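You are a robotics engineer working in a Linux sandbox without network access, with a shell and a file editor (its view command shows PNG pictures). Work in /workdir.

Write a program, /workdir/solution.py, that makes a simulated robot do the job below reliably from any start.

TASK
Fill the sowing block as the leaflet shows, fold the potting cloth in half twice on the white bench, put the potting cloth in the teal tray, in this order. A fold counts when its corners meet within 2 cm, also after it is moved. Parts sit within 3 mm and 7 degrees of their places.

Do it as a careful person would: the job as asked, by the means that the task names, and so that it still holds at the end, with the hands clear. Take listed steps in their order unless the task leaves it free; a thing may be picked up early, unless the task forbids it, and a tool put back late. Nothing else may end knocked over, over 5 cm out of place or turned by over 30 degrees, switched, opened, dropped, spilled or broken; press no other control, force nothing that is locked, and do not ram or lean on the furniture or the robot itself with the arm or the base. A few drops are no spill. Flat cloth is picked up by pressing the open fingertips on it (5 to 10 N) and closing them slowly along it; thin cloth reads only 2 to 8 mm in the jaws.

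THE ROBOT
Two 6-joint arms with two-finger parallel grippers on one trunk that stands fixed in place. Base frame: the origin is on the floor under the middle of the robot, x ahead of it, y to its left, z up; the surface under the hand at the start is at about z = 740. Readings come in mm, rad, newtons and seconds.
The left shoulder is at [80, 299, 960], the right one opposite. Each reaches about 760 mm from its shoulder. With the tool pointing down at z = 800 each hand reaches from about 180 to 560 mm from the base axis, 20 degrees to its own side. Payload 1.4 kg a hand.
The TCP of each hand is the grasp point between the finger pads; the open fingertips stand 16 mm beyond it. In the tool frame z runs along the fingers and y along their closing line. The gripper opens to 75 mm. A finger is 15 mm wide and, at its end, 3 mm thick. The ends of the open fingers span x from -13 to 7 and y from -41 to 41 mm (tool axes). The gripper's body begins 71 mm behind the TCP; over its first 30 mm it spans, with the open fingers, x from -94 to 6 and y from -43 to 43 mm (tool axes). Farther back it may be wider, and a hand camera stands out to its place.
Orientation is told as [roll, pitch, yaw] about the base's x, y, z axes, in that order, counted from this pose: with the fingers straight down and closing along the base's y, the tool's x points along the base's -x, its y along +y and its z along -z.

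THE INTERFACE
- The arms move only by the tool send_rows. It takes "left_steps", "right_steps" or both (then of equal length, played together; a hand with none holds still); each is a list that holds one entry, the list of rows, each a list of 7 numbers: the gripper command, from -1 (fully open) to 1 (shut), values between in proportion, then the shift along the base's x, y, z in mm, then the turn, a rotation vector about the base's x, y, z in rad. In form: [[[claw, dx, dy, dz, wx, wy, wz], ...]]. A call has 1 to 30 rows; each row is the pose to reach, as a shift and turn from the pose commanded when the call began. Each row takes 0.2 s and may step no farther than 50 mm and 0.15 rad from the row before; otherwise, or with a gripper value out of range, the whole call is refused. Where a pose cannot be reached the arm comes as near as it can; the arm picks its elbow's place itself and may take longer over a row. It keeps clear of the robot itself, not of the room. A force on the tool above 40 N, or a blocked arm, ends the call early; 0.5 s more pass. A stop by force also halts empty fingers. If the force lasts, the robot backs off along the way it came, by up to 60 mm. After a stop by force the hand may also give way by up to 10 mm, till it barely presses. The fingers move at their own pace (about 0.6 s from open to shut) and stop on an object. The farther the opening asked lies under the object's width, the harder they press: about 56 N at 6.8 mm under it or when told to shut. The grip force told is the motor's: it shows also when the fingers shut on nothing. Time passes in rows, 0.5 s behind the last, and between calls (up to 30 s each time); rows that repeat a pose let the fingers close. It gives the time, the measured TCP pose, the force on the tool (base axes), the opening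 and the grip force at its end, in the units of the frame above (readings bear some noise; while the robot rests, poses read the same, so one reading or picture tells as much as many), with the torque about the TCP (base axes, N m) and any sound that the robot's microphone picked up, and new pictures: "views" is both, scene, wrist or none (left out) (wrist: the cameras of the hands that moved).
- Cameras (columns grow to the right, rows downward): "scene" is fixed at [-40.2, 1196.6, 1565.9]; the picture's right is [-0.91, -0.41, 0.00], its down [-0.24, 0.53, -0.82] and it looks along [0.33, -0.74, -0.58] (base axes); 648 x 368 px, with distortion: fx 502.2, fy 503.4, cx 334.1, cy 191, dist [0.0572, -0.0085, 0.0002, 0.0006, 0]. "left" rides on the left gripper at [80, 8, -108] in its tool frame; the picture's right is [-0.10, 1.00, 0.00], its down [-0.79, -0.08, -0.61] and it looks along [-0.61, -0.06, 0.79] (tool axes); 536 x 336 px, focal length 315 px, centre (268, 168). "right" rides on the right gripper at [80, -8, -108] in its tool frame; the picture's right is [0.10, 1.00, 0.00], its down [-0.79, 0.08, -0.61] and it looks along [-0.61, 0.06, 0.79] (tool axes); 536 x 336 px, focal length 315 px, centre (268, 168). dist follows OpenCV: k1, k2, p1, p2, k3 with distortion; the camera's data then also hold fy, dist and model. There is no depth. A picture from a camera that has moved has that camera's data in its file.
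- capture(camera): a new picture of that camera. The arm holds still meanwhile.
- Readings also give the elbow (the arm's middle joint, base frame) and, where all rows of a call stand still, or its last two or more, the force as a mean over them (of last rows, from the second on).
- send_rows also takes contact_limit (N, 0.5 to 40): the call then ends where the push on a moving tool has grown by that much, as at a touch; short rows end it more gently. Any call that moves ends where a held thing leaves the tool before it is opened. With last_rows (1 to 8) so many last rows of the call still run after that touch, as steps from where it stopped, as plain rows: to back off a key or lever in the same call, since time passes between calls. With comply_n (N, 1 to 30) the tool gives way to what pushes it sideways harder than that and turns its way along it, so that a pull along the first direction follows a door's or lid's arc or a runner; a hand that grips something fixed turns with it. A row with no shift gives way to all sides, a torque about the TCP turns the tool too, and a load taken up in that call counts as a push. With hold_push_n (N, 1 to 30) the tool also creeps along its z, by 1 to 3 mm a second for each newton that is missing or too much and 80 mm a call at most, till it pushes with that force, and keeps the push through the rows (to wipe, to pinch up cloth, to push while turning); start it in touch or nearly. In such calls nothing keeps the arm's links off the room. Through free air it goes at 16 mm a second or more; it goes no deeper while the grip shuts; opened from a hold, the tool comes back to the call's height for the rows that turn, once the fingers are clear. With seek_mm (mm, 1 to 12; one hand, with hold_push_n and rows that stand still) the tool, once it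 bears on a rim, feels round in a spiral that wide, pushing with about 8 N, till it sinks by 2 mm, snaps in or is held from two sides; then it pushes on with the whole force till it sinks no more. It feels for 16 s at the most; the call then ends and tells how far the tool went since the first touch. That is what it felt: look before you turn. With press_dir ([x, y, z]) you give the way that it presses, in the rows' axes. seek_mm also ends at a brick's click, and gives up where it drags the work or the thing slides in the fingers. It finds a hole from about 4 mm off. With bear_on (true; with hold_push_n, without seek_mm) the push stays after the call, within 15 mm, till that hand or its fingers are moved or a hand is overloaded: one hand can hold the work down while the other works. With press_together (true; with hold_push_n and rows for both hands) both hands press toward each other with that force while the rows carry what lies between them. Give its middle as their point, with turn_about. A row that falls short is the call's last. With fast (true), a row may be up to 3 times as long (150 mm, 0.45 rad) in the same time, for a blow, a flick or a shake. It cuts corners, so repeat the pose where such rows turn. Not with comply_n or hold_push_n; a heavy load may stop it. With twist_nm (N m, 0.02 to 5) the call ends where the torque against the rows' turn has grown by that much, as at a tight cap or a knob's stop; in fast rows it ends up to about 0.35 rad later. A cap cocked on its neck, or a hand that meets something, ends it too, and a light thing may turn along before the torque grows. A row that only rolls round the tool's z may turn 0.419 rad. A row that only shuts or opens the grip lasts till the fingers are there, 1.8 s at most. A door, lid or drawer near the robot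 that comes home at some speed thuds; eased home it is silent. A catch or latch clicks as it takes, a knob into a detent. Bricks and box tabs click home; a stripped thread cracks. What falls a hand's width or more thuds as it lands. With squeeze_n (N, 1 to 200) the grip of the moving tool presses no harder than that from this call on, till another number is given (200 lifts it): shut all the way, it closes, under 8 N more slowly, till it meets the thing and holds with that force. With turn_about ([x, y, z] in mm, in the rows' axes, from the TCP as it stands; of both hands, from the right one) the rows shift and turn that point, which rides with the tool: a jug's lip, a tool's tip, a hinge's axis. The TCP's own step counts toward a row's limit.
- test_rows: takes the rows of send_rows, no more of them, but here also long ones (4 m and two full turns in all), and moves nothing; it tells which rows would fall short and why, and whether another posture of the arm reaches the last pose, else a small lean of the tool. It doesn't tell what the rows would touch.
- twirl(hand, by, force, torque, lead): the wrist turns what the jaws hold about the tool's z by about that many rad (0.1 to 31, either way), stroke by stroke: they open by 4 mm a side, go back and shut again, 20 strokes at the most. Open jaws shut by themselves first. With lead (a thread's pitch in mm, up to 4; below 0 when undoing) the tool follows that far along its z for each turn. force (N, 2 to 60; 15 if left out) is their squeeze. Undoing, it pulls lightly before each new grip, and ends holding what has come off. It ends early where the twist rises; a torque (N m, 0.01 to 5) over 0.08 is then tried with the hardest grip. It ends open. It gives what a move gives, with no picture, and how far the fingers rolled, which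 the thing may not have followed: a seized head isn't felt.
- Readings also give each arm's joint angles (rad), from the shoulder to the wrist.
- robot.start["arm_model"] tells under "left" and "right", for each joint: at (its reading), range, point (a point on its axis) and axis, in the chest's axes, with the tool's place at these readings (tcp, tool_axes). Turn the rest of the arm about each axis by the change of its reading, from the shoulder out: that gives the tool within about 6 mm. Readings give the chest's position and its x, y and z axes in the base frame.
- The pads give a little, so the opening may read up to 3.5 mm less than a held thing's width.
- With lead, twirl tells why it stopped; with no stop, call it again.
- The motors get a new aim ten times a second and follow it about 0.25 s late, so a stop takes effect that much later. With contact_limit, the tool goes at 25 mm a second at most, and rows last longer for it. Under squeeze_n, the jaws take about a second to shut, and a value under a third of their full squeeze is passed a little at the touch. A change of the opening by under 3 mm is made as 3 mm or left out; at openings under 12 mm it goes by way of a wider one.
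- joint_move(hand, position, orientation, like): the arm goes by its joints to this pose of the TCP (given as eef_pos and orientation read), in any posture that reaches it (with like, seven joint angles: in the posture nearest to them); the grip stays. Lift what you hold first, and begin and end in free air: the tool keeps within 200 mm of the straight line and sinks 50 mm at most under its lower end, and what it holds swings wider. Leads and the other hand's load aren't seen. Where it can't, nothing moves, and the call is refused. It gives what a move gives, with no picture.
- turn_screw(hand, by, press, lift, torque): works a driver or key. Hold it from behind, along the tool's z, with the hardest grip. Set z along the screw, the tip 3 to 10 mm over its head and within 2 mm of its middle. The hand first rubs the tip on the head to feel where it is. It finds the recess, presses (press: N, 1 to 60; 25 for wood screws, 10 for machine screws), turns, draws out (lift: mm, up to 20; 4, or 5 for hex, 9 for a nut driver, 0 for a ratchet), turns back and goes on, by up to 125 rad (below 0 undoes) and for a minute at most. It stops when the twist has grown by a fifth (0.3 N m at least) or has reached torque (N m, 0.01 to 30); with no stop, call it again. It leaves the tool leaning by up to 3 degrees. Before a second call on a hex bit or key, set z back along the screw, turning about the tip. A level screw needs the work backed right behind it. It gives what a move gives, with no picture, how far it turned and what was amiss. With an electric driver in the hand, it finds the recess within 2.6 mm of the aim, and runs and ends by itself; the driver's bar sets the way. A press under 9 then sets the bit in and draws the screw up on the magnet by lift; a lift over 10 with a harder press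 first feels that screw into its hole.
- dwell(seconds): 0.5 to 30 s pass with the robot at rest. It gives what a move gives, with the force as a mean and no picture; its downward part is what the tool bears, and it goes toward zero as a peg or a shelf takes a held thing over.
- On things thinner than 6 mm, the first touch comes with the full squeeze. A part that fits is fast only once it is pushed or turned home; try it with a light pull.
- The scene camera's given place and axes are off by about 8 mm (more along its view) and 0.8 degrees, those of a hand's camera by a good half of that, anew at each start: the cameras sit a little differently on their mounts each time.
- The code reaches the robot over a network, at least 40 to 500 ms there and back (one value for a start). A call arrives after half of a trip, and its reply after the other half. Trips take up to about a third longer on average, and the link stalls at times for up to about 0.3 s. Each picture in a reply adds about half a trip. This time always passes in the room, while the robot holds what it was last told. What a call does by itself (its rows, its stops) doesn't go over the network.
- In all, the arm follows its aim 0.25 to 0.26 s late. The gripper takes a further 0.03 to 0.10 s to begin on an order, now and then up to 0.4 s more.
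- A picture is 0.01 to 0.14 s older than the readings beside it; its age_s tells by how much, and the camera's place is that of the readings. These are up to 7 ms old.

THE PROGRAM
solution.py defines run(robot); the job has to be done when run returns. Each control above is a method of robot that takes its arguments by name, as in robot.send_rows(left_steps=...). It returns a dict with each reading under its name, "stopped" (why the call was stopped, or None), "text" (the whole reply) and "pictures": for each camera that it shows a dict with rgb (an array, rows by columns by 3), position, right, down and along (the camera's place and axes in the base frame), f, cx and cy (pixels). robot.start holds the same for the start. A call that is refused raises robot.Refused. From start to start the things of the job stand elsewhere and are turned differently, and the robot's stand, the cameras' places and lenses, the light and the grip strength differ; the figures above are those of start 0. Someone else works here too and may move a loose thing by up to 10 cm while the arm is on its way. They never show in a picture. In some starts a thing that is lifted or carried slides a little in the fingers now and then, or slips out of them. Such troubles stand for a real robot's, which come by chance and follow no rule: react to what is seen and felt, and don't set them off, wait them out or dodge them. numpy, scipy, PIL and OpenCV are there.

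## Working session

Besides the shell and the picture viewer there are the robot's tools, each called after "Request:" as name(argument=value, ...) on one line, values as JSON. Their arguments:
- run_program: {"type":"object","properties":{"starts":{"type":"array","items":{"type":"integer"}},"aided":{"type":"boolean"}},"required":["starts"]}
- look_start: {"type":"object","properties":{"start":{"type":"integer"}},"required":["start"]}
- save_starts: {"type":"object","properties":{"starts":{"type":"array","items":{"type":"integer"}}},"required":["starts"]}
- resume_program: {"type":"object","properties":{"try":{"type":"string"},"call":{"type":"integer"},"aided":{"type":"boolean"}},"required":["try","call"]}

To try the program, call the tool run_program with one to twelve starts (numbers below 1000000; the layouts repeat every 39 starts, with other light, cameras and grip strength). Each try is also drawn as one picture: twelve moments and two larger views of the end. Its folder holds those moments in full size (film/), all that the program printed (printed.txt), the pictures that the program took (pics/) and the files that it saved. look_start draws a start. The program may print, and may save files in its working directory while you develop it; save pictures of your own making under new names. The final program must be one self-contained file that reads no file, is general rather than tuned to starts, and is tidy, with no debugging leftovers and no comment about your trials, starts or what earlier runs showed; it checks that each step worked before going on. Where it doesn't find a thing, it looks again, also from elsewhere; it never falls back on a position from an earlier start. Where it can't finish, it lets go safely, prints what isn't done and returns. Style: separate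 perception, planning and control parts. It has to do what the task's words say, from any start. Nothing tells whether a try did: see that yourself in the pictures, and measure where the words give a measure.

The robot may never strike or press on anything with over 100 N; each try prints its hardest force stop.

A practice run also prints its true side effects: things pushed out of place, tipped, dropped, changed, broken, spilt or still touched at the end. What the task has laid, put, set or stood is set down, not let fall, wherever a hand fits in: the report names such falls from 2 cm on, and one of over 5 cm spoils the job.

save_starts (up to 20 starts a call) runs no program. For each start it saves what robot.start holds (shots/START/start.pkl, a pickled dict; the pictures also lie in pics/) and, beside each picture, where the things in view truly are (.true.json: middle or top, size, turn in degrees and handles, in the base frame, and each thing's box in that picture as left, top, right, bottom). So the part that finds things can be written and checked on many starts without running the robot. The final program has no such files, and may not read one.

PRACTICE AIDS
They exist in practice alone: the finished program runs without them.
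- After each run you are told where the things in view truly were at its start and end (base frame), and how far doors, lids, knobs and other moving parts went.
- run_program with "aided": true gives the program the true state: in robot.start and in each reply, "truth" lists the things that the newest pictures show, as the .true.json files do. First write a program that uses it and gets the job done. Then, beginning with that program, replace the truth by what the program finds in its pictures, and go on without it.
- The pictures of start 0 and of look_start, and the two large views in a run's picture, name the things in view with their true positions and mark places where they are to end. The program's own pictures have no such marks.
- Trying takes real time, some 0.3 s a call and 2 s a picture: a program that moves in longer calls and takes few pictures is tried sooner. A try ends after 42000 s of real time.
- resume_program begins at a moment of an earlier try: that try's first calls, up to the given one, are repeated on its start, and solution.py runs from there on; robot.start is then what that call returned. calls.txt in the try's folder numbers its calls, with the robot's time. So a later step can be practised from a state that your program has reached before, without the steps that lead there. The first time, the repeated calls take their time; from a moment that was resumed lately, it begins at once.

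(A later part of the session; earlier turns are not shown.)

```bash
cd /workdir; wc -l src/*; cat src/78_fold.py
```

```text
   153 src/00_head.py
   149 src/10_things.py
    90 src/12_parts.py
   318 src/20_see.py
   111 src/25_seeparts.py
    94 src/28_seecloth.py
   135 src/40_plan.py
   161 src/44_grasps.py
   423 src/46_folds.py
   173 src/60_control.py
    64 src/64_press.py
   197 src/70_survey.py
   172 src/74_fill.py
    86 src/76_watch.py
   185 src/78_fold.py
  2511 total


class Folding:
    """Folds the cloth twice and takes it to the tray."""

    HOLDING = 0.7

    def __init__(self, workplace):
        self.workplace, self.body, self.watch = workplace, workplace.body, Watch(workplace)
        self.arms, self.rigs = self.body.arms, [arm.rig for arm in self.body.arms]
        self.cloth = None

    def find(self, outline=None, frame=None):
        """See where the cloth is now; left out, its shape and place are expected as they were."""
        self.cloth = self.watch.find_cloth(outline or self.cloth.outline, self.cloth.frame if frame is None else frame)

    def hover(self, courses, gaps):
        """Bring the hands above the cloth, one after the other, and down to the second pose of their courses.

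        Tells whether the cloth is still in its place.
        """
        for arm in self.arms:
            if len(courses) > 1 or arm not in courses:
                self.workplace.park(arm)
        for (arm, course), gap in zip(courses.items(), gaps):
            self.body.travel(arm, arm.rig.joints_for(course[0]), gap)
        self.body.follow_all({arm: course[1:2] for arm, course in courses.items()}, 20, rest=1)
        if self.watch.unmoved(courses, self.cloth):
            return True
        self.rise(courses)
        return False

    def rise(self, arms):
        self.body.follow_all({arm: [shifted(arm.goal, max(CARRY_HEIGHT + 15 - arm.goal[2, 3], 1) * UP)] for arm in arms}, 15)

    def let_go(self, arms, gap=25.0):
        self.body.play({arm: arm.wanted[None] for arm in arms}, dict.fromkeys(arms, gap), rest=1, touching=True)
        self.body.follow_all({arm: leaving(arm.goal) for arm in arms}, 12)

    def slide(self, goal, leeway):
        """Take the cloth toward a place and yaw, as far as an arm can, and see where it has got to.

        Where it would brush against things, it is only turned, or only taken to where there is room for that.
        """
        site, place = self.watch.site, place_of(self.cloth.frame)
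        roomy = site.roomy_place(place, np.linalg.norm(self.cloth.outline.half) + 30)
        for aim, slack in ((goal, leeway), ([*roomy, goal[2]], [25, 25, leeway[2]]), ([*roomy, place[2]], leeway)):
            slide, strain = best_slide(site, self.rigs, self.cloth, np.array(aim), np.array(slack))
            if strain < 1.7:
                break
        say('slide',self.rigs.index(slide.rig),round(strain,1),np.round(goal/np.array([1,1,DEG])),np.round(slide.values/[1,1,DEG,1,1,DEG,DEG,DEG]))  # DEV
        if strain > 2.5:
            raise Failure("no hand can shift the cloth")
        arm, frame = self.arms[self.rigs.index(slide.rig)], self.cloth.frame
        ends = slide.tools(slide.values, np.array([0.0, 1.0]))
        tools = slide.tools(slide.values, np.linspace(0, 1, len(poses_between(*ends, 7, 0.06)) + 1))
        if self.hover({arm: shifted(tools[0], np.outer([110, 45], UP))}, [Hand.OPEN]):
            press = Press.onto(self.body, {arm: tools[0]}, 6)
            press.slide(arm, tools)
            press.ease()
            self.rise([arm])
            frame = frame_at(slide.values, slide.values[2])
        self.find(frame=frame)
        SHOT('slid')  # DEV

    def drape(self, drape):
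        """Tells whether the hands got to take the cloth."""
        def courses(stations):
            return dict(zip(self.arms, drape.tools(drape.values, stations)))

        if not self.hover(courses(drape.STATIONS[:2]), [drape.GAP] * 2):
            return False
        Press.onto(self.body, {arm: course[0] for arm, course in courses(drape.STATIONS[2:3]).items()}, drape.FORCE).pinch()
        lift = drape.between(2, (12,))
        self.body.follow_all(courses(lift[:1]), 8, touching=True, rest=1)
        if min(arm.gap for arm in self.arms) < self.HOLDING:
            self.let_go(self.arms)
            return False
        self.body.follow_all(courses(np.r_[lift[1:], drape.between(3, (22,))]), 45)
        self.body.follow_all(courses(drape.between(4, (3, 3, 4, 12, 3))), 45)
        self.let_go(self.arms)
        return True

    def fold_once(self):
        goal = np.array([max(self.watch.edge + 180, 460), -40, 0])
        for attempt in range(7):
            drape = Drape(self.watch.site, self.rigs, self.cloth)
            strain = drape.plan()
            say('drape',round(strain,1),np.round(drape.values/np.r_[1,1,[DEG]*11]).astype(int).tolist())  # DEV
            if strain > 1 + 0.2 * attempt or abs(place_of(self.cloth.frame)[2]) > 13 * DEG:
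                self.slide(goal, [15, 100, 8 * DEG])
            elif self.drape(drape):
                self.find(Cloth.STRIP, drape.strip)
                SHOT('fold')  # DEV
                return
            else:
                self.find()
        raise Failure("the hands do not get hold of the open cloth")

    def flip(self, flip):
        """Tells whether the hands got to take the strip."""
        def courses(first, last):
            return {arm: flip.tools(flip.values, hand)[first:last + 1] for hand, arm in enumerate(self.arms)}

        if not self.hover(courses(flip.ABOVE, flip.NEAR), [pinch.gap for pinch in flip.PINCHES]):
            return False
        press = Press.onto(self.body, {arm: course[0] for arm, course in courses(flip.ON, flip.ON).items()}, flip.FORCE)
        SHOT('press')  # DEV
        press.pinch({arm: partial(flip.closing, hand) for hand, arm in enumerate(self.arms)})
        self.body.follow_all(courses(flip.RAISED, flip.RAISED), 20, touching=True, rest=1)
        SHOT('pinched')  # DEV
        if min(arm.gap for arm in self.arms) < self.HOLDING:
            self.let_go(self.arms)
            return False
        self.body.follow_all(courses(flip.RISING, flip.HANGING), 20, rest=1)
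        for station in (flip.OVER, flip.DOWN):
            self.body.follow_all(courses(station, station), 12, rest=1)
            strain = flip.plan_end(self.watch.far_end(flip.ends(flip.values)[1]))
            say('end',round(strain,1),np.round(place_of(flip.far)/[1,1,DEG],1),np.round(flip.values[[10,11,12,19,20,21]]/DEG)); SHOT('in')  # DEV
        self.body.follow_all(courses(flip.DOWN, flip.LAID), 15, rest=1)
        SHOT('laid')  # DEV
        self.body.follow_all(courses(flip.OPENED, flip.OPENED), 6, dict.fromkeys(self.arms, flip.OPENING), touching=True, rest=1)
        self.body.follow_all(courses(flip.STROKED, flip.STROKED), 8, touching=True, rest=1)
        press = Press(self.body, {arm: course[0] for arm, course in courses(flip.PRESSED, flip.PRESSED).items()}, flip.FORCE)
        SHOT('under')  # DEV
        press.ease()
        self.body.follow_all(courses(flip.CLEAR, flip.CLEAR), 15)
        return True

    def fold_again(self):
        goal = Flip(self.watch.site, self.rigs, self.cloth).best_place()
        for attempt in range(8):
            flip = Flip(self.watch.site, self.rigs, self.cloth)
            strain = flip.plan() if abs(wrap(place_of(self.cloth.frame)[2] - goal[2])) < 20 * DEG else np.inf
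            say('flip',round(strain,1),strain<99 and np.round(flip.values/np.r_[1,1,DEG,1,[DEG]*18]).astype(int).tolist())  # DEV
            if strain > 0.8 + 0.15 * attempt:
                self.slide(goal, [12, 12, 5 * DEG])
            elif self.flip(flip):
                self.find(Cloth.PACKET, flip.packet)
                SHOT('fold')  # DEV
                return
            else:
                self.find()
        raise Failure("the hands do not get hold of the once folded cloth")

    def haul(self, haul):
        """Tells whether the hand got to take the packet."""
        arm, tools = self.workplace.right, haul.tools(haul.values)
        if not self.hover({arm: tools[:haul.ON]}, [haul.GAP]):
            return False
        on, shut = tools[[haul.ON, haul.SHUT]]
        self.body.follow(arm, [shifted(on, 5 * UP)], 10, rest=1)
        self.body.settle(arm, shifted(on, 5 * UP), Hand.TIP * UP, 1.5, 2)
        self.body.follow(arm, [on], 5, touching=True)
        closing = nudged(on, np.outer(np.linspace(0.1, 1, 10), twist_between(on, shut)))
        self.body.play({arm: arm.rig.joints_for(closing)}, {arm: 0.0}, rest=2, touching=True)
        self.body.grip(arm, 0.0)
        SHOT('gripped')  # DEV
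        self.body.follow(arm, tools[haul.RAISED:], 12)
        SHOT('in')  # DEV
        self.let_go([arm], 30.0)
        return True

    def put_away(self):
        for attempt in range(7):
            self.watch.find_tray()
            haul = Haul(self.watch.site, self.workplace.right.rig, self.cloth)
            strain = haul.plan()
            say('haul',round(strain,1),np.round(haul.values/np.r_[1,1,DEG,1,[DEG]*5]).astype(int).tolist())  # DEV
            if strain > 0.8 + 0.25 * attempt:
                self.slide(haul.best_place(), [20, 20, 6 * DEG])
            elif self.haul(haul):
                self.find(frame=haul.ends(haul.values)[1])
                SHOT('tray')  # DEV
                return
            else:
                self.find()
        raise Failure("the cloth does not get into the tray")

    def run(self):
        self.cloth = self.watch.survey()
        SHOT('start')  # DEV
        self.fold_once()
        self.fold_again()
        self.put_away()
```

```bash
cd /workdir; cat src/46_folds.py
```

```text
# ======================================================================================================
# Planning: work on the cloth
# ======================================================================================================

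def border_of(low, high, count=7):
    """Points around a level rectangle."""
    points = grid_of(np.linspace(low[0], high[0], count), np.linspace(low[1], high[1], count), [0])
    return points[(np.isin(points[:, 0], (low[0], high[0]))) | np.isin(points[:, 1], (low[1], high[1]))]


class Site:
    """The bench's front edge and the things around the cloth: the filled block, the tray, the leaflet and what stands at the back."""

    def __init__(self, edge, block, tray):
        self.edge, self.tray = edge, tray
        foot = [max(block[0, 3] + 80, edge + 415), block[1, 3] - 325, BENCH]
        leaning = pose_of(foot, about(1, 20 * DEG)) @ pose_of([100, 400, 100])
        self.boxes = {"block": (block, np.r_[Block.HALF, 72]), "tray": (tray, np.r_[Tray.OUTER.half, Tray.RIM - BENCH]),
                      "leaflet": (leaning, np.array([100, 400, 200])), "back": (pose_of([edge + 640, 0, BENCH]), np.array([100, 900, 150]))}

    def room(self, points, names=None):
        distances = [box_distance(apply(np.linalg.inv(pose), points), half)
                     for name, (pose, half) in self.boxes.items() if names is None or name in names]
        return np.minimum.reduce(distances)

    def roomy_place(self, near, radius):
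        """A place close to a given one where a round thing has room, or nearly."""
        shifts = grid_of(np.arange(-100, 101, 10), np.arange(-150, 151, 10), [0])
        places = shifts + [*near[:2], BENCH]
        lack = radius - np.minimum(self.room(places), places[:, 0] - self.edge + 70)
        return places[np.hypot(5 * np.maximum(lack, 0), np.linalg.norm(shifts, axis=1)).argmin(), :2]

    def strains(self, rig, tools, gap, names=None):
        """How far tool poses go past the comfortable limits of an arm and its surroundings; 2 is too far."""
        kinematics, joints = rig.kinematics, rig.joints_for(tools, 1)
        miss = np.linalg.norm(rig.tool(joints)[..., :3, 3] - tools[..., :3, 3], axis=-1)
        past = np.maximum(kinematics.LIMITS[:, 0] + [0.05, 0.05, 0.2, 0.05, 0.05, 0.07] - joints, joints - kinematics.LIMITS[:, 1] + 0.06)
        balls = Hand.balls(gap)
        balls = balls[balls[:, 2] < -10][::3]
        centres = apply(tools, balls[:, :3])
        room = np.minimum(self.room(centres, names), centres[..., 2] - BENCH + 6) - balls[:, 3]
        others = np.stack([(miss - 4) / 3, (14 - body_clearance(kinematics, joints, Hand.OPEN)) / 4, (12 - room.min(-1)) / 4], -1)
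        return np.maximum(np.concatenate([past / [0.02, 0.02, 0.08, 0.025, 0.02, 0.025], others], -1), 0), joints


def best_values(rate, seeds, steps):
    """Least squares over stacked trials; rate gives strains and dislikes. Returns values and their worst strain."""
    def misses(trials):
        return np.concatenate([part.reshape(len(trials), -1) for part in rate(trials)], 1)

    def slopes(values):
        table = misses(values + np.r_[np.zeros((1, len(steps))), np.diag(steps * 0.02)])
        return (table[1:] - table[0]).T / (steps * 0.02)

    fits = [least_squares(lambda values: misses(values[None])[0], seed, slopes, x_scale=steps, max_nfev=40, ftol=1e-3) for seed in seeds]
    values = min(fits, key=lambda fit: fit.cost).x
    return values, rate(values[None])[0].max()


def leaving(tool):
    """The way out of the laid cloth: back along the fingers, then up."""
    back = tool @ pose_of([0, 0, -35])
    return np.stack([back, shifted(back, 85 * UP)], -3)


def finger_tools(frames, offsets, lean, tilt, facing):
    """Tool poses that close along the x of level frames, with one fingertip at their origin and the grasp point so far ahead of it.

    lean points the fingers along x, tilt points them along y times facing.
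    """
    leaning = frames[..., :3, :3] @ about(1, -lean)
    tips = frames[..., :3, 3] + leaning[..., 0] * np.asarray(offsets)[..., None]
    return Hand.on_tips(tips, leaning @ about(2, facing * np.pi / 2) @ about(1, np.pi - tilt))


def stacked(parts):
    """The parts of a rating side by side, one row for each trial, counting only what is above zero."""
    return np.concatenate([np.maximum(part, 0).reshape(len(part), -1) for part in parts], 1)


class Drape:
    """The first fold: both hands pinch up a ridge across the cloth, lift it till the halves hang, and lay these down trailing.

    The ridge's frame has y along the ridge and x toward the trailing halves. The values of a plan are the place and
    yaw of that frame at the end and, for both hands, the tilt along the ridge at the pinch and afterwards, and the
    lean toward the trailing cloth when lifted, at touchdown and at the end.
    """

    GAP, FORCE, OFFSETS = 48.0, 12.0, (126, -134)
    # Share of the way to the laying frame, x in it, height, step apart, share of the second tilt and of the three leans.
    STATIONS = np.array([[0, 0, 110, 40, 0, 0, 0, 0], [0, 0, 45, 0, 0, 0, 0, 0], [0, 0, 0, 0, 0, 0, 0, 0], [0, 0, 192, 0, 0.2, 1, 0, 0],
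                         [1, 213, 192, 0, 1, 0, 1, 0], [1, 213, 157, 0, 1, 0, 1, 0], [1, 203, 127, 0, 1, 0, 0.9, 0.1],
                         [1, 153, 122, 0, 1, 0, 0.7, 0.3], [1, 20, 22, 0, 1, 0, 0, 1], [1, 0, 8, 0, 1, 0, 0, 1]])

    def __init__(self, site, rigs, cloth):
        self.site, self.rigs, self.ridge = site, rigs, place_of(cloth.frame @ pose_of([-3, 0, 0]))

    def between(self, first, counts):
        """So many stations on each leg from the given station on."""
        legs = zip(self.STATIONS[first:], self.STATIONS[first + 1:], counts)
        return np.concatenate([np.linspace(start, end, count + 1)[1:] for start, end, count in legs])

    def frames(self, values, stations):
        share = stations[:, 0]
        end = values[..., None, :3] + about(2, values[..., 2])[..., None, :, 0] * (stations[:, 1] / np.maximum(share, 1e-9))[:, None]
        frames = frame_at(self.ridge + (end - self.ridge) * share[:, None], self.ridge[2] + wrap(end[..., 2] - self.ridge[2]) * share)
        return shifted(frames, stations[:, 2:3] * UP)

    def tools(self, values, stations):
        frames, courses = self.frames(values, stations), []
        for hand, offset in enumerate(self.OFFSETS):
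            tilts, leans = values[..., 3 + hand:7:2], values[..., 7 + hand::2]
            tilt = tilts[..., :1] + (tilts[..., 1:] - tilts[..., :1]) * stations[:, 4]
            spots = frames @ pose_of(np.outer(offset + np.sign(offset) * stations[:, 3], [0, 1, 0]))
            courses.append(finger_tools(spots, 0.0, leans @ stations[:, 5:8].T, tilt, -np.sign(offset)))
        return courses

    def strains(self, values):
        stations = np.r_[self.STATIONS[:1], self.between(0, (1, 1, 2, 5, 1, 1, 1, 2, 1))]
        parts, balls = [], []
        for rig, tools in zip(self.rigs, self.tools(values, stations)):
            strains, joints = self.site.strains(rig, np.concatenate([tools, leaving(tools[:, -1])], 1), self.GAP)
            parts.append(strains)
            balls.append(arm_balls(rig.kinematics, joints))
        frames, (length, width) = self.frames(values, stations), Cloth.OPEN.half
        hanging = apply(frames[:, 4:10], grid_of([0], np.linspace(-width, width, 7), [14 - length]))
        swept = apply(frames[:, -1], border_of([-10, -width], [self.STATIONS[4, 1] + 15, width], 9))
        laid = apply(frames[:, -1], border_of([-10, -width], [length - 10, width], 2))
        return stacked([*parts, (18 - room_between(*balls)) / 4, (25 - self.site.room(hanging, ("block", "leaflet"))) / 10,
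                        (6 - self.site.room(swept)) / 12, (self.site.edge + 4 - laid[..., 0]) / 8])

    def plan(self):
        """Finds the values nearest to the liked ones that the arms can carry out; gives their worst strain.

        The folded cloth should come to lie where there is room to turn it.
        """
        def rate(values):
            lack = np.linalg.norm(Cloth.STRIP.half) + 12 - self.site.room(values[:, 1:2] * [0, 1, 0] + [liked[0] + 100, -20, BENCH], ("block", "tray"))
            return self.strains(values), np.c_[(values - liked) / leeway, (values[:, 5:7] - values[:, 3:5]) / (3 * DEG), np.maximum(lack, 0) / 15]

        liked = np.r_[max(self.site.edge + 30, 320), -60, np.array([0, 12, 12, 12, 12, 0, 0, 0, 0, 20, 20]) * DEG]
        leeway = np.r_[20, 70, np.array([6, 6, 6, 8, 8, 10, 10, 10, 10, 8, 8]) * DEG]
        self.values, strain = best_values(rate, liked + leeway * np.array([[0], [0.7], [-0.7]]), leeway)
        return strain

    @property
    def strip(self):
        """The frame of the folded cloth."""
        return frame_at(self.values, self.values[2]) @ pose_of([Cloth.STRIP.half[0] - 12, 0, 0])


@dataclass
class Pinch:
    """How a hand takes the strip's end. Its inner finger stands still on the cloth while the outer one closes on it.

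    outer is where that finger starts, counted from the hem, and drop how much lower it runs; inset is counted from
    the strip's side, and slack is how far the hand then gives way toward the other. With both layers in them the
    jaws read more than least.
    """

    facing: int
    gap: float
    outer: float
    drop: float
    inset: float
    slack: float
    tilt: float
    least: float

    @property
    def inner(self):
        return self.outer + self.gap


class Flip:
    """The second fold: both hands take the strip's near end, draw it up and lay it over onto the far end.

    The left hand has the open corner, the right one grips beside the first fold. Their outer fingers start on the
    bench and push the hems ahead of them, so that both layers buckle into the jaws. After the laying these fingers
    stroke the pinched end out and press it down.

    The frames of the two ends lie at their open corners, with x away from the robot. The values of a plan are the
    near frame's place and yaw, the x in it where the end hangs, and for both hands the turn, lean and tilt at the
    pinch, in the hang and at the end.
    """

    PINCHES = (Pinch(-1, 51, -5.8, 1.3, 17, 0, 22 * DEG, 2.6), Pinch(1, 44, -5, 0, 23, 6, 12 * DEG, 2.4))
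    FORCE, CREEP, OVERSHOOT, ASIDE, OPENING = 15.0, 4.0, 13.0, 2.5, 30.0
    ABOVE, NEAR, ON, SHUT, RAISED, RISING, HANGING, OVER, DOWN, LAID, OPENED, STROKED, PRESSED, CLEAR = range(14)

    def __init__(self, site, rigs, strip):
        self.site, self.rigs, self.far = site, rigs, None
        border = apply(np.linalg.inv(strip.frame), strip.points)
        self.near = strip.frame @ pose_of([border[4, 0], border[5, 1], 0], about(2, -90 * DEG))
        self.to_strip = np.linalg.inv(self.near) @ strip.frame
        sides = -self.PINCHES[0].inset, border[10, 0] - border[4, 0] + self.PINCHES[1].inset
        self.stations = [self.stations_of(*hand) for hand in zip(self.PINCHES, border[5, 1] - border[[5, 9], 1], sides)]

    def stations_of(self, pinch, hem, y):
        """Rows of frame (near, hang, far), the inner fingertip's x, y and z in it, gap, stage and share of the stage's lean."""
        x, gap, inside, length = hem + pinch.inner, pinch.gap, y + pinch.slack, Cloth.STRIP.half[1]
        crease, radius, stroked = self.OVERSHOOT - length, length - 12 - x, self.OPENING + self.OVERSHOOT - 11 - hem
        return np.array([
            [0, x, y - 25 * pinch.facing, 110, gap, 0, 1], [0, x, y, 45, gap, 0, 1], [0, x, y, 2, gap, 0, 1], [0, x + self.CREEP, y, 2, 0, 0, 1],
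            [0, x + self.CREEP - 8, inside, 18, 0, 0.15, 1], [0.5, x / 2, inside, 95 - x / 2, 0, 0.6, 1], [1, 0, inside, 170 - x, 0, 1, 1],
            [2, crease + 0.25 * radius, inside, 0.97 * radius, 0, 1.35, 1], [2, crease + 0.8 * radius, inside, 0.58 * radius, 0, 1.7, 1],
            [2, self.OVERSHOOT - x, inside, 8, 0, 2, 1], [2, self.OVERSHOOT - x + 10, inside, 12, self.OPENING, 2, 0.2],
            *([2, stroked, inside, z, self.OPENING, 2, 0.2] for z in (12, 6, 90))])

    def ends(self, values):
        """The near frame and the far one. Till it is seen, the far end is expected where the hanging strip drags it."""
        near = frame_at(values, values[..., 2])
        return near, near @ pose_of((values[..., 3:4] + 221) * [1, 0, 0]) if self.far is None else np.broadcast_to(self.far, near.shape)

    def tools(self, values, hand, stations=None):
        pinch, stations = self.PINCHES[hand], self.stations[hand] if stations is None else stations
        (near, far), (which, _, _, _, gap, stage, share) = self.ends(values), stations.T
        hang = near[..., None, :, :] @ pose_of((values[..., 3:4] * which)[..., None] * [1, 0, 0])
        frames = np.where(which[:, None, None] < 2, hang, (far @ pose_of([0, self.ASIDE, 0]))[..., None, :, :])
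        weights = np.maximum(1 - np.abs(stage[:, None] - np.arange(3)), 0)
        turn, lean, tilt = np.moveaxis(weights @ values[..., 4 + 9 * hand:13 + 9 * hand].reshape(values.shape[:-1] + (3, 3)), -1, 0)
        lean = lean * share + weights[:, 0] * np.arctan(pinch.drop / np.maximum(gap, 12))
        return finger_tools(frames @ pose_of(stations[:, 1:4], about(2, turn)), -gap / 2, lean, tilt, pinch.facing)

    def closing(self, hand, gaps):
        """The planned tool poses on the cloth at these gaps."""
        start, end = self.stations[hand][[self.ON, self.SHUT]]
        return self.tools(self.values, hand, end + np.outer(np.asarray(gaps) / self.PINCHES[hand].gap, start - end))

    def strains(self, values):
        tools = [self.tools(values, hand) for hand in (0, 1)]
        parts, joints = zip(*(self.site.strains(rig, course, self.OPENING) for rig, course in zip(self.rigs, tools)))
        arms = room_between(*(arm_balls(rig.kinematics, way) for rig, way in zip(self.rigs, joints)))
        balls = Hand.balls(20)[:-1]
        hands = room_between(*((apply(course[:, 1:], balls[:, :3]), balls[:, 3]) for course in tools))
        crease = apply(self.ends(values)[1], grid_of([-2 * Cloth.PACKET.half[0]], [0, -2 * Cloth.PACKET.half[1]], [0]))
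        return stacked([*parts, (12 - arms) / 4, (14 - hands) / 2, (self.site.edge + 12 - crease[..., 0]) / 8])

    def solve(self, liked, leeway, free, strains):
        """Finds the free values nearest to the liked ones that the arms can carry out; gives their worst strain."""
        def filled(chosen):
            values = np.tile(liked, (len(chosen), 1))
            values[:, free] = chosen
            return values

        def rate(chosen):
            values = filled(chosen)
            return strains(values), np.c_[(values - liked) / leeway, (values[:, [12, 21]] - values[:, [6, 15]]) / (5 * DEG)]

        chosen, strain = best_values(rate, [liked[free]], leeway[free])
        self.values = filled(chosen[None])[0]
        return strain

    def preferences(self, place):
        """The liked values with the near frame at a place, their leeway, and which of them may vary anywhere."""
        angles = [[0, lean * DEG, pinch.tilt] for pinch in self.PINCHES for lean in (0, -5, -30)]
        leeway = np.r_[25, 60, 10 * DEG, 25, np.tile([3, 3, 6, 10, 15, 6, 6, 6, 6], 2) * DEG]
        return np.r_[place, -45, np.ravel(angles)], leeway, np.setdiff1d(np.arange(3, 22), [5, 14])

    def plan(self):
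        """For the strip as it lies."""
        return self.solve(*self.preferences(place_of(self.near)), self.strains)

    def plan_end(self, far):
        """Anew from the hang on, for a far end that has been seen."""
        self.far = far
        return self.solve(self.values, self.preferences(np.zeros(3))[1], np.r_[10:13, 19:22], self.strains)

    def best_place(self):
        """The strip's place and yaw where the flip works best."""
        def strains(values):
            border = apply(self.ends(values)[0] @ self.to_strip, border_of(-Cloth.STRIP.half, Cloth.STRIP.half, 9))
            return stacked([self.strains(values), (15 - self.site.room(border)) / 12, (self.site.edge + 40 - border[..., 0]) / 10])

        liked, leeway, free = self.preferences([360, -20, 0])
        self.solve(liked, leeway, np.r_[:3, free], strains)
        return place_of(self.ends(self.values)[0] @ self.to_strip)

    @property
    def packet(self):
        """The frame of the folded cloth."""
        return self.ends(self.values)[1] @ pose_of([*-Cloth.PACKET.half, 0])


class Slide:
    """One hand presses its open fingertips on the cloth and takes it along an arc over the bench.

    The spot is chosen so that a plain pull there gives the wanted turn, since a twist makes the layers slip. The
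    values of a plan are the cloth's place and yaw at the end, the spot and the hand's yaw in the cloth's frame,
    and the hand's tilt at the start and at the end.
    """

    def __init__(self, site, rig, cloth, low, high):
        self.site, self.rig, self.start, self.half = site, rig, place_of(cloth.frame), cloth.outline.half
        self.low, self.high = np.array(low), np.array(high)

    def frames(self, values, shares):
        turn = wrap(values[..., 2:3] - self.start[2])
        chord = ((values[..., :2] - self.start[:2]) @ [1, 1j])[..., None]
        part = chord * np.exp(0.5j * turn * (shares - 1)) * shares * np.sinc(shares * turn / 2 / np.pi) / np.sinc(turn / 2 / np.pi)
        return frame_at(self.start[:2] + np.stack([part.real, part.imag], -1), self.start[2] + turn * shares)

    def tools(self, values, shares):
        hands = self.frames(values, shares) @ pose_of(values[..., None, 3:6] * [1, 1, 0], about(2, values[..., 5:6]))
        tilt = values[..., 6:7] + (values[..., 7:8] - values[..., 6:7]) * shares
        return Hand.on_tips(hands[..., :3, 3], hands[..., :3, :3] @ about(1, np.pi - tilt))

    def strains(self, values):
        shares = np.linspace(0, 1, 6)
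        tools = self.tools(values, shares)
        arm = self.site.strains(self.rig, np.concatenate([tools, shifted(tools[:, [0, -1]], 110 * UP)], 1), Hand.OPEN)[0]
        tips = values[:, None, 3:5] + about(2, values[:, 5])[:, None, :2, 1] * [[39], [-39]]
        border = apply(self.frames(values, shares), border_of(-self.half, self.half, 9))
        room, ahead = self.site.room(border), border[..., 0] - self.site.edge
        return stacked([arm, (self.low - tips) / 4, (tips - self.high) / 4, (np.minimum(room[:, :1], 10) - room) / 8,
                        (np.minimum(ahead[:, :1], 0) - ahead) / 25])

    def dislikes(self, values):
        """The twist that the fingertips must add to the pull, and how far they are from the cloth's leading side."""
        turn, radius = wrap(values[:, 2] - self.start[2]), 0.54 * np.linalg.norm(self.half)
        way = (values[:, :2] - self.start[:2]) @ [1, 1j] * np.exp(-1j * (self.start[2] + turn / 2)) / np.sinc(turn / 2 / np.pi)
        effort = np.hypot(np.abs(way), turn * radius) + 5
        pull = np.conj(values[:, 3:5] @ [1, 1j]) * way
        return np.c_[(turn * radius**2 - pull.imag) / effort / 25, (0.8 * self.half.min() * np.abs(way) - pull.real) / effort / 70]

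    def plan(self, goal, leeway):
        """The plan that comes nearest to the goal's place and yaw; gives its cost and its worst strain."""
        def rate(values):
            return self.strains(values), np.c_[(values[:, :3] - goal) / leeway, self.dislikes(values), values[:, 6:] / (35 * DEG)]

        turn = wrap(goal[2] - self.start[2])
        facing = heading((goal[:2] + self.start[:2]) / 2 - self.rig.kinematics.base[:2]) - self.start[2] - turn / 2
        seeds = [np.r_[goal, 0, 0, facing + swing, 0.2, 0.2] for swing in (0, -0.8, 0.8)]
        self.values, strain = best_values(rate, seeds, np.r_[leeway, 30, 30, 0.3, 0.2, 0.2])
        return sum((part**2).sum() for part in rate(self.values[None])), strain


def best_slide(site, rigs, cloth, goal, leeway):
    """The better arm's slide toward the goal, with the fingertips on all layers and off the springy folds."""
    half = cloth.outline.half
    low, high = 30 - half, half - 30
    if cloth.outline is not Cloth.OPEN:
        low[0] += 15
    if cloth.outline is Cloth.PACKET:
        low[1] += 15
    slides = [Slide(site, rig, cloth, low, high) for rig in rigs]
    ratings = [slide.plan(goal, leeway) for slide in slides]
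    best = ratings.index(min(ratings))
    return slides[best], ratings[best][1]


class Haul:
    """A hand grips the packet across its last fold, raises that edge and trails the rest over the tray's rim.

    The values of a plan are the packet's place and yaw at the start, how far aside and how turned it ends in the
    tray, and the hand's tilt along the fold and its lean toward the trailing cloth, each at the grip and at the end.
    """

    GAP = 50.0
    ABOVE, NEAR, ON, SHUT, RAISED, OVER, ACROSS, DOWN, LAID = range(9)
    # Frame (the fold at the start, the packet at the end), the lower fingertip's x and z in it, gap and share of the second angles.
    STATIONS = np.array([[0, -31, 110, GAP, 0], [0, -26, 35, GAP, 0], [0, -6, 1, GAP, 0], [0, 20, 1, 0, 0], [0, 0, 65, 0, 0.1],
                         [1, 85, 65, 0, 0.5], [1, -25, 65, 0, 0.9], [1, -66, 30, 0, 1], [1, -70, 12, 0, 1]])

    def __init__(self, site, rig, packet):
        self.site, self.rig, self.start = site, rig, place_of(packet.frame)
        self.fold = pose_of([apply(np.linalg.inv(packet.frame), packet.points[12])[0], 0, 0])
        self.middle = frame_at(site.tray[:2, 3], (heading(site.tray[:3, 0]) - np.pi / 4) % (np.pi / 2) + np.pi / 4)

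    def ends(self, values):
        """The packet's frames at the start and in the tray."""
        return frame_at(values, values[..., 2]), self.middle @ pose_of(values[..., 3:4] * [0, 1, 0], about(2, values[..., 4]))

    def tools(self, values):
        (start, end), (which, x, z, gap, share) = self.ends(values), self.STATIONS.T
        frames = np.where(which[:, None, None] < 1, (start @ self.fold)[..., None, :, :], end[..., None, :, :])
        tilt, lean = (values[..., k:k + 1] + (values[..., k + 1:k + 2] - values[..., k:k + 1]) * share for k in (5, 7))
        return finger_tools(frames @ pose_of(np.c_[x, 0 * x, z]), gap / 2, lean, tilt, -1)

    def bends(self, values):
        """How far the packet turns on its way to the tray, how far that way runs across it, and its length."""
        start, end = self.ends(values)
        turn, way = wrap(values[:, 2] - heading(end[:, :3, 0])), (start @ self.fold)[:, :3, 3] - apply(end, [self.STATIONS[self.OVER, 1], 0, 0])
        return turn, wrap(heading(way) - values[:, 2] + turn / 2), np.linalg.norm(way, axis=1)

    def strains(self, values):
        tools, (turn, across, length) = self.tools(values), self.bends(values)
        carrying = np.concatenate([tools[:, self.SHUT:], leaving(tools[:, -1])], 1)
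        corners = apply(np.linalg.inv(self.site.tray) @ self.ends(values)[1], border_of(-Cloth.PACKET.half, Cloth.PACKET.half, 2))
        return stacked([self.site.strains(self.rig, tools[:, :self.SHUT], self.GAP)[0],
                        self.site.strains(self.rig, carrying, 20, ("block", "leaflet", "back"))[0], (np.abs(corners[..., :2]) - Tray.INNER + 8) / 3,
                        (np.abs(turn) - 22 * DEG) / (8 * DEG), (np.abs(across) - 16 * DEG) / (8 * DEG), (length - 170) / 40])

    def solve(self, free, more):
        """Finds the free values nearest to the liked ones, heeding more strains; gives the worst strain."""
        def rate(chosen):
            values = np.tile(liked, (len(chosen), 1))
            values[:, free] = chosen
            bends = np.transpose(self.bends(values)) - [0, 0, 90]
            dislikes = np.c_[(values - liked) / leeway, (values[:, 6] - values[:, 5]) / (15 * DEG), bends / [15 * DEG, 8 * DEG, 25]]
            return stacked([self.strains(values), *more(values)]), dislikes

        liked, leeway = np.r_[self.start, 0, np.array([0, 0, 0, 40, 28]) * DEG], np.r_[150, 500, 5, 6, np.array([6, 25, 25, 3, 10]) * DEG]
        seed = np.r_[place_of(self.middle @ pose_of([255, 0, 0])), liked[3:]]
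        self.values = liked.copy()
        seeds = seed, seed + leeway * [0, 0, 0, 0, 0, 1, 1, 0, -1]
        self.values[free], strain = best_values(rate, [seed[free] for seed in seeds], np.r_[30, 30, 0.2, leeway[3:]][free])
        return strain

    def plan(self):
        """For the packet as it lies."""
        return self.solve(np.arange(3, 9), lambda values: [])

    def best_place(self):
        """The packet's place and yaw where the haul works best."""
        def more(values):
            border = apply(self.ends(values)[0], border_of(-Cloth.PACKET.half, Cloth.PACKET.half))
            return (30 - self.site.room(border)) / 12, (self.site.edge + 25 - border[..., 0]) / 10

        self.solve(np.arange(9), more)
        return self.values[:3]
```

```bash
cd /workdir; cat src/64_press.py; cat src/76_watch.py; cat dev/cw.py; cat dev/v1.py
```

```text
class Press:
    """Fingertips that bear on cloth with a set force, from tool poses on it."""

    JAMMED = 6.3

    def __init__(self, body, tools, force):
        self.body, self.force = body, force
        self.joints = {arm: arm.rig.joints_for(tool) for arm, tool in tools.items()}
        self.bear(force, rest=2)

    @classmethod
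    def onto(cls, body, tools, force):
        """Come straight down to the tool poses first."""
        above = {arm: shifted(tool, 10 * UP) for arm, tool in tools.items()}
        body.follow_all({arm: [tool] for arm, tool in above.items()}, 10, rest=1)
        for arm, tool in above.items():
            body.settle(arm, tool, Hand.TIP * UP, 1.0, 4)
        body.follow_all({arm: [tool] for arm, tool in tools.items()}, 6, touching=True)
        return cls(body, tools, force)

    def bear(self, force, gaps=None, rest=0):
        ways = {arm: np.linspace(arm.wanted, joints + arm.bearing(joints, force), 6)[1:] for arm, joints in self.joints.items()}
        self.body.play(ways, gaps, rest, touching=True)

    def slide(self, arm, tools, gap=None):
        """Take the cloth along through closely spaced tool poses."""
        way = arm.rig.joints_for(tools)
        way += self.joints[arm] - way[0]
        done = self.body.play({arm: way + arm.bearing(way, self.force)}, None if gap is None else {arm: gap}, rest=2, touching=True)
        self.joints[arm] = way[-1] if done else arm.joints
        return done

    def close(self, courses, gaps):
        """Bring the fingers slowly to new gaps; courses give each arm's tool poses for a list of gaps.

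        The cloth shifts in the fingers as it buckles, which may end a call; then they go on.
        """
        for _ in range(4):
            count = max(1, int(max(abs(arm.opening - gap) for arm, gap in gaps.items()) / 4))
            ways = {arm: arm.rig.joints_for(courses[arm](np.linspace(arm.opening, gap, count + 1)[1:])) for arm, gap in gaps.items()}
            done = self.body.play({arm: way + arm.bearing(way, self.force) for arm, way in ways.items()}, gaps, 3, True, squeeze_n=200)
            self.joints.update({arm: arm.rig.joints_for(courses[arm]([gap if done else arm.gap]))[0] for arm, gap in gaps.items()})
            if done:
                break
            self.bear(self.force, {arm: arm.gap for arm in gaps}, rest=1)

    def pinch(self, courses=None):
        """Shut the fingers on the cloth and stop pressing. Jaws that a crosswise piece of it holds apart let go of that and shut again."""
        standing = {arm: lambda gaps, tool=arm.rig.tool(joints): np.tile(tool, (len(gaps), 1, 1)) for arm, joints in self.joints.items()}
        courses = courses or standing
        self.close(courses, dict.fromkeys(courses, 0.0))
        for _ in range(3):
            jammed = [arm for arm in courses if arm.gap > self.JAMMED]
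            say('  pinch',[a.gap for a in courses])  # DEV
            if not jammed:
                break
            for gap in (24.0, 0.0):
                self.close(courses, dict.fromkeys(jammed, gap))
        self.ease()

    def ease(self):
        self.bear(0.0)


class Watch:
    """Keeps track of the cloth, the tray and the bench's front edge with the right camera."""

    AREA = grid_of(np.arange(190, 760, 30), np.arange(-620, 200, 30), [BENCH])

    def __init__(self, workplace):
        self.workplace, self.body, self.arm = workplace, workplace.body, workplace.right
        self.edge, self.tray = TRUNK_HALF[0], None

    @property
    def site(self):
        return Site(self.edge, self.workplace.block, self.tray.frame @ pose_of((BENCH - Cloth.TOP) * UP))

    def chart(self, views, height=Cloth.TOP + 1):
        block = apply(self.workplace.block, Block.hull())
        return Chart([(view, self.workplace.usable(view) * view.free_of([block, *view.other])) for view in views], height)

    def look_over(self, points, count, taken=()):
        workplace, arm = self.workplace, self.arm
        workplace.park(workplace.left)
        postures = workplace.lookouts[arm].covering(points, 0.0, count, [view.joints for view in taken], steep=1.0)
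        return [workplace.look_from(arm, joints) for joints in shortest_tour(arm.joints, postures)]

    def search(self, name, find, points, views, needed):
        """Look till enough of an outline is seen: around where it was last, or else all over the bench."""
        for _ in range(4):
            views += self.look_over(points, 3, views)
            trace = find(views)
            say('  search',name,trace and (place_of(trace.frame)/[1,1,DEG],trace.seen,round(trace.misfit,1)))  # DEV
            if trace is not None and trace.seen >= needed:
                return trace
            points = self.AREA if trace is None else trace.points
        if trace is None or trace.seen < 0.5:
            raise Failure(f"the {name} was not found")
        return trace

    def find_tray(self, views=()):
        def find(views):
            chart = self.chart(views, Tray.RIM)
            return chart.find(chart.teal, Tray.OUTER, self.edge)

        self.tray = self.search("teal tray", find, self.AREA if self.tray is None else self.tray.points, list(views), 0.7)

    def find_cloth(self, outline, frame):
        """The cloth, which is expected in this shape and near this frame."""
        def find(views):
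            chart = self.chart(views)
            self.last=chart  # DEV
            return chart.find(chart.cloth, outline, self.edge, None if outline is Cloth.OPEN else heading(frame[:3, 0]))

        return self.search("potting cloth", find, apply(frame, outline.points * 1.15), [], 0.85)

    def survey(self):
        """Find the edge and the tray; gives the open cloth."""
        views = self.look_over(self.AREA, 4)
        views += self.look_over(self.AREA[(self.AREA[:, 0] < 380) & (self.AREA[:, 1] > -400)], 2, views)
        self.edge = self.chart(views).front_edge()
        self.find_tray(views)
        chart = self.chart(views)
        cloth = chart.find(chart.cloth, Cloth.OPEN, self.edge)
        return self.find_cloth(Cloth.OPEN, frame_at([450, 0], 0) if cloth is None else cloth.frame)

    def far_end(self, frame):
        """The frame at the open corner of the strip's far end, which is expected near this one, seen past the holding hands."""
        chart = self.chart([self.body.look(arm) for arm in self.body.arms])
        end = chart.fit(chart.cloth, Cloth.END, frame @ pose_of([*-Cloth.END.half, 0]))
        say('  far end',np.round(end.offsets))  # DEV
        if np.isnan(end.offsets[:10].reshape(2, 5)).sum(1).max() > 3:
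            return frame
        hem, side = np.nan_to_num(end.offsets[[[3, 4], [5, 6]]]).mean(1)
        return end.frame @ pose_of([*Cloth.END.half + [hem, side], 0])

    def unmoved(self, arms, cloth):
        """Whether the hovering hands' cameras show the cloth where it was traced. Raised folds hide what is behind them."""
        normals, height = cloth.outline.normals @ cloth.frame[:3, :3].T, cloth.outline.height
        verdicts = []
        for view in map(self.body.look, arms):
            chart, rays = self.chart([view]), cloth.points - view.camera[:3, 3]
            hidden = np.maximum((rays * normals).sum(1, keepdims=True), 0) * height / -rays[:, 2:]
            inside, outside = cloth.points - (9 + height / 3) * normals, cloth.points + (12 + hidden) * normals
            wrong = np.r_[chart.at(chart.bare, inside) > 0.5, chart.at(chart.cloth, outside) > 0.8]
            verdicts.extend(wrong[chart.at(chart.seen, np.r_[inside, outside]) > 0.99])
        say('  unmoved',sum(verdicts),len(verdicts))  # DEV
        return sum(verdicts) < max(3, 0.15 * len(verdicts))
FARM={16:(309.1,319.4),55:(306.4,332.4),94:(301.1,256.2),133:(279.7,277.1),172:(293.9,264.8),211:(303.7,253.7),250:(324.6,272.0)}
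ints=lambda a:' '.join('%d'%round(v) if v==v else '-' for v in np.ravel(a))
def setup(robot):
    global SHOT
    robot,W=begin(robot); F=Folding(W); T=robot.T; F.robot=robot
    F.number=next((k for k,v in FARM.items() if np.abs(np.array(robot.start['left_eef_pos'][:2])-v).max()<1.5),W.number)
    W.places={p:pose_of([*T[p.name]['centre'][:2],BENCH]) for p in PARTS if p.name in T}; init=Site.__init__
    def site(s,*a):
        init(s,*a); s.boxes['block']=(s.boxes['block'][0],np.r_[Block.HALF,15]); s.boxes.update({p.name:(P,np.array([16,16,80])) for p,P in W.places.items() if P[1,3]<260})
    Site.__init__=site
    def shot(tag):
        W.body.read(robot.dwell(seconds=.5)); robot.capture(camera='scene'); t=T['potting cloth']; C=np.array(t['own_corners']); n=_CLOCK[0]
        if tag in('pinched','hang','laid','gripped','in','beak','under','over','press','push'):
            for a in W.body.arms: robot.capture(camera=a.side)
        say('SHOT',tag,n,' '.join('%d,%d,%d'%tuple(c-[0,0,740]) for c in C),'top',int(t['top_z']-740),'g',W.left.gap,W.right.gap)
        if tag in('start','slid','fold','tray'):
            c=F.cloth; D=apply(np.linalg.inv(c.frame),C)[:,:2]; kind={Cloth.OPEN:'O',Cloth.STRIP:'S',Cloth.PACKET:'P'}[c.outline]
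            d=lambda i,j:np.linalg.norm(C[i]-C[j]); sp=0 if kind=='O' else max(d(0,3),d(1,2)) if kind=='S' else max(d(i,j) for i in range(4) for j in range(4))
            say('RESULT',kind,tag,round(sp),'at',ints(place_of(c.frame)/[1,1,DEG]),'|',' '.join('%d,%d'%tuple(np.round(p)) for p in D)); say('OFFS',kind,' | '.join(map(ints,c.offsets.reshape(4,5))))
    SHOT=shot; return F
def run(robot):
    F=setup(robot); v=dict(V[F.number]); say('RESULT',v); vary(F,v)
    try: F.run()
    except Exception: say('RESULT FAILED',traceback.format_exc()[-300:]); SHOT('end')
V={n:{} for n in (16,55,94,133,172,211,250,11,12,13,2,4,6,7,10,14,23,30,36)}
def vary(F,v): pass
```

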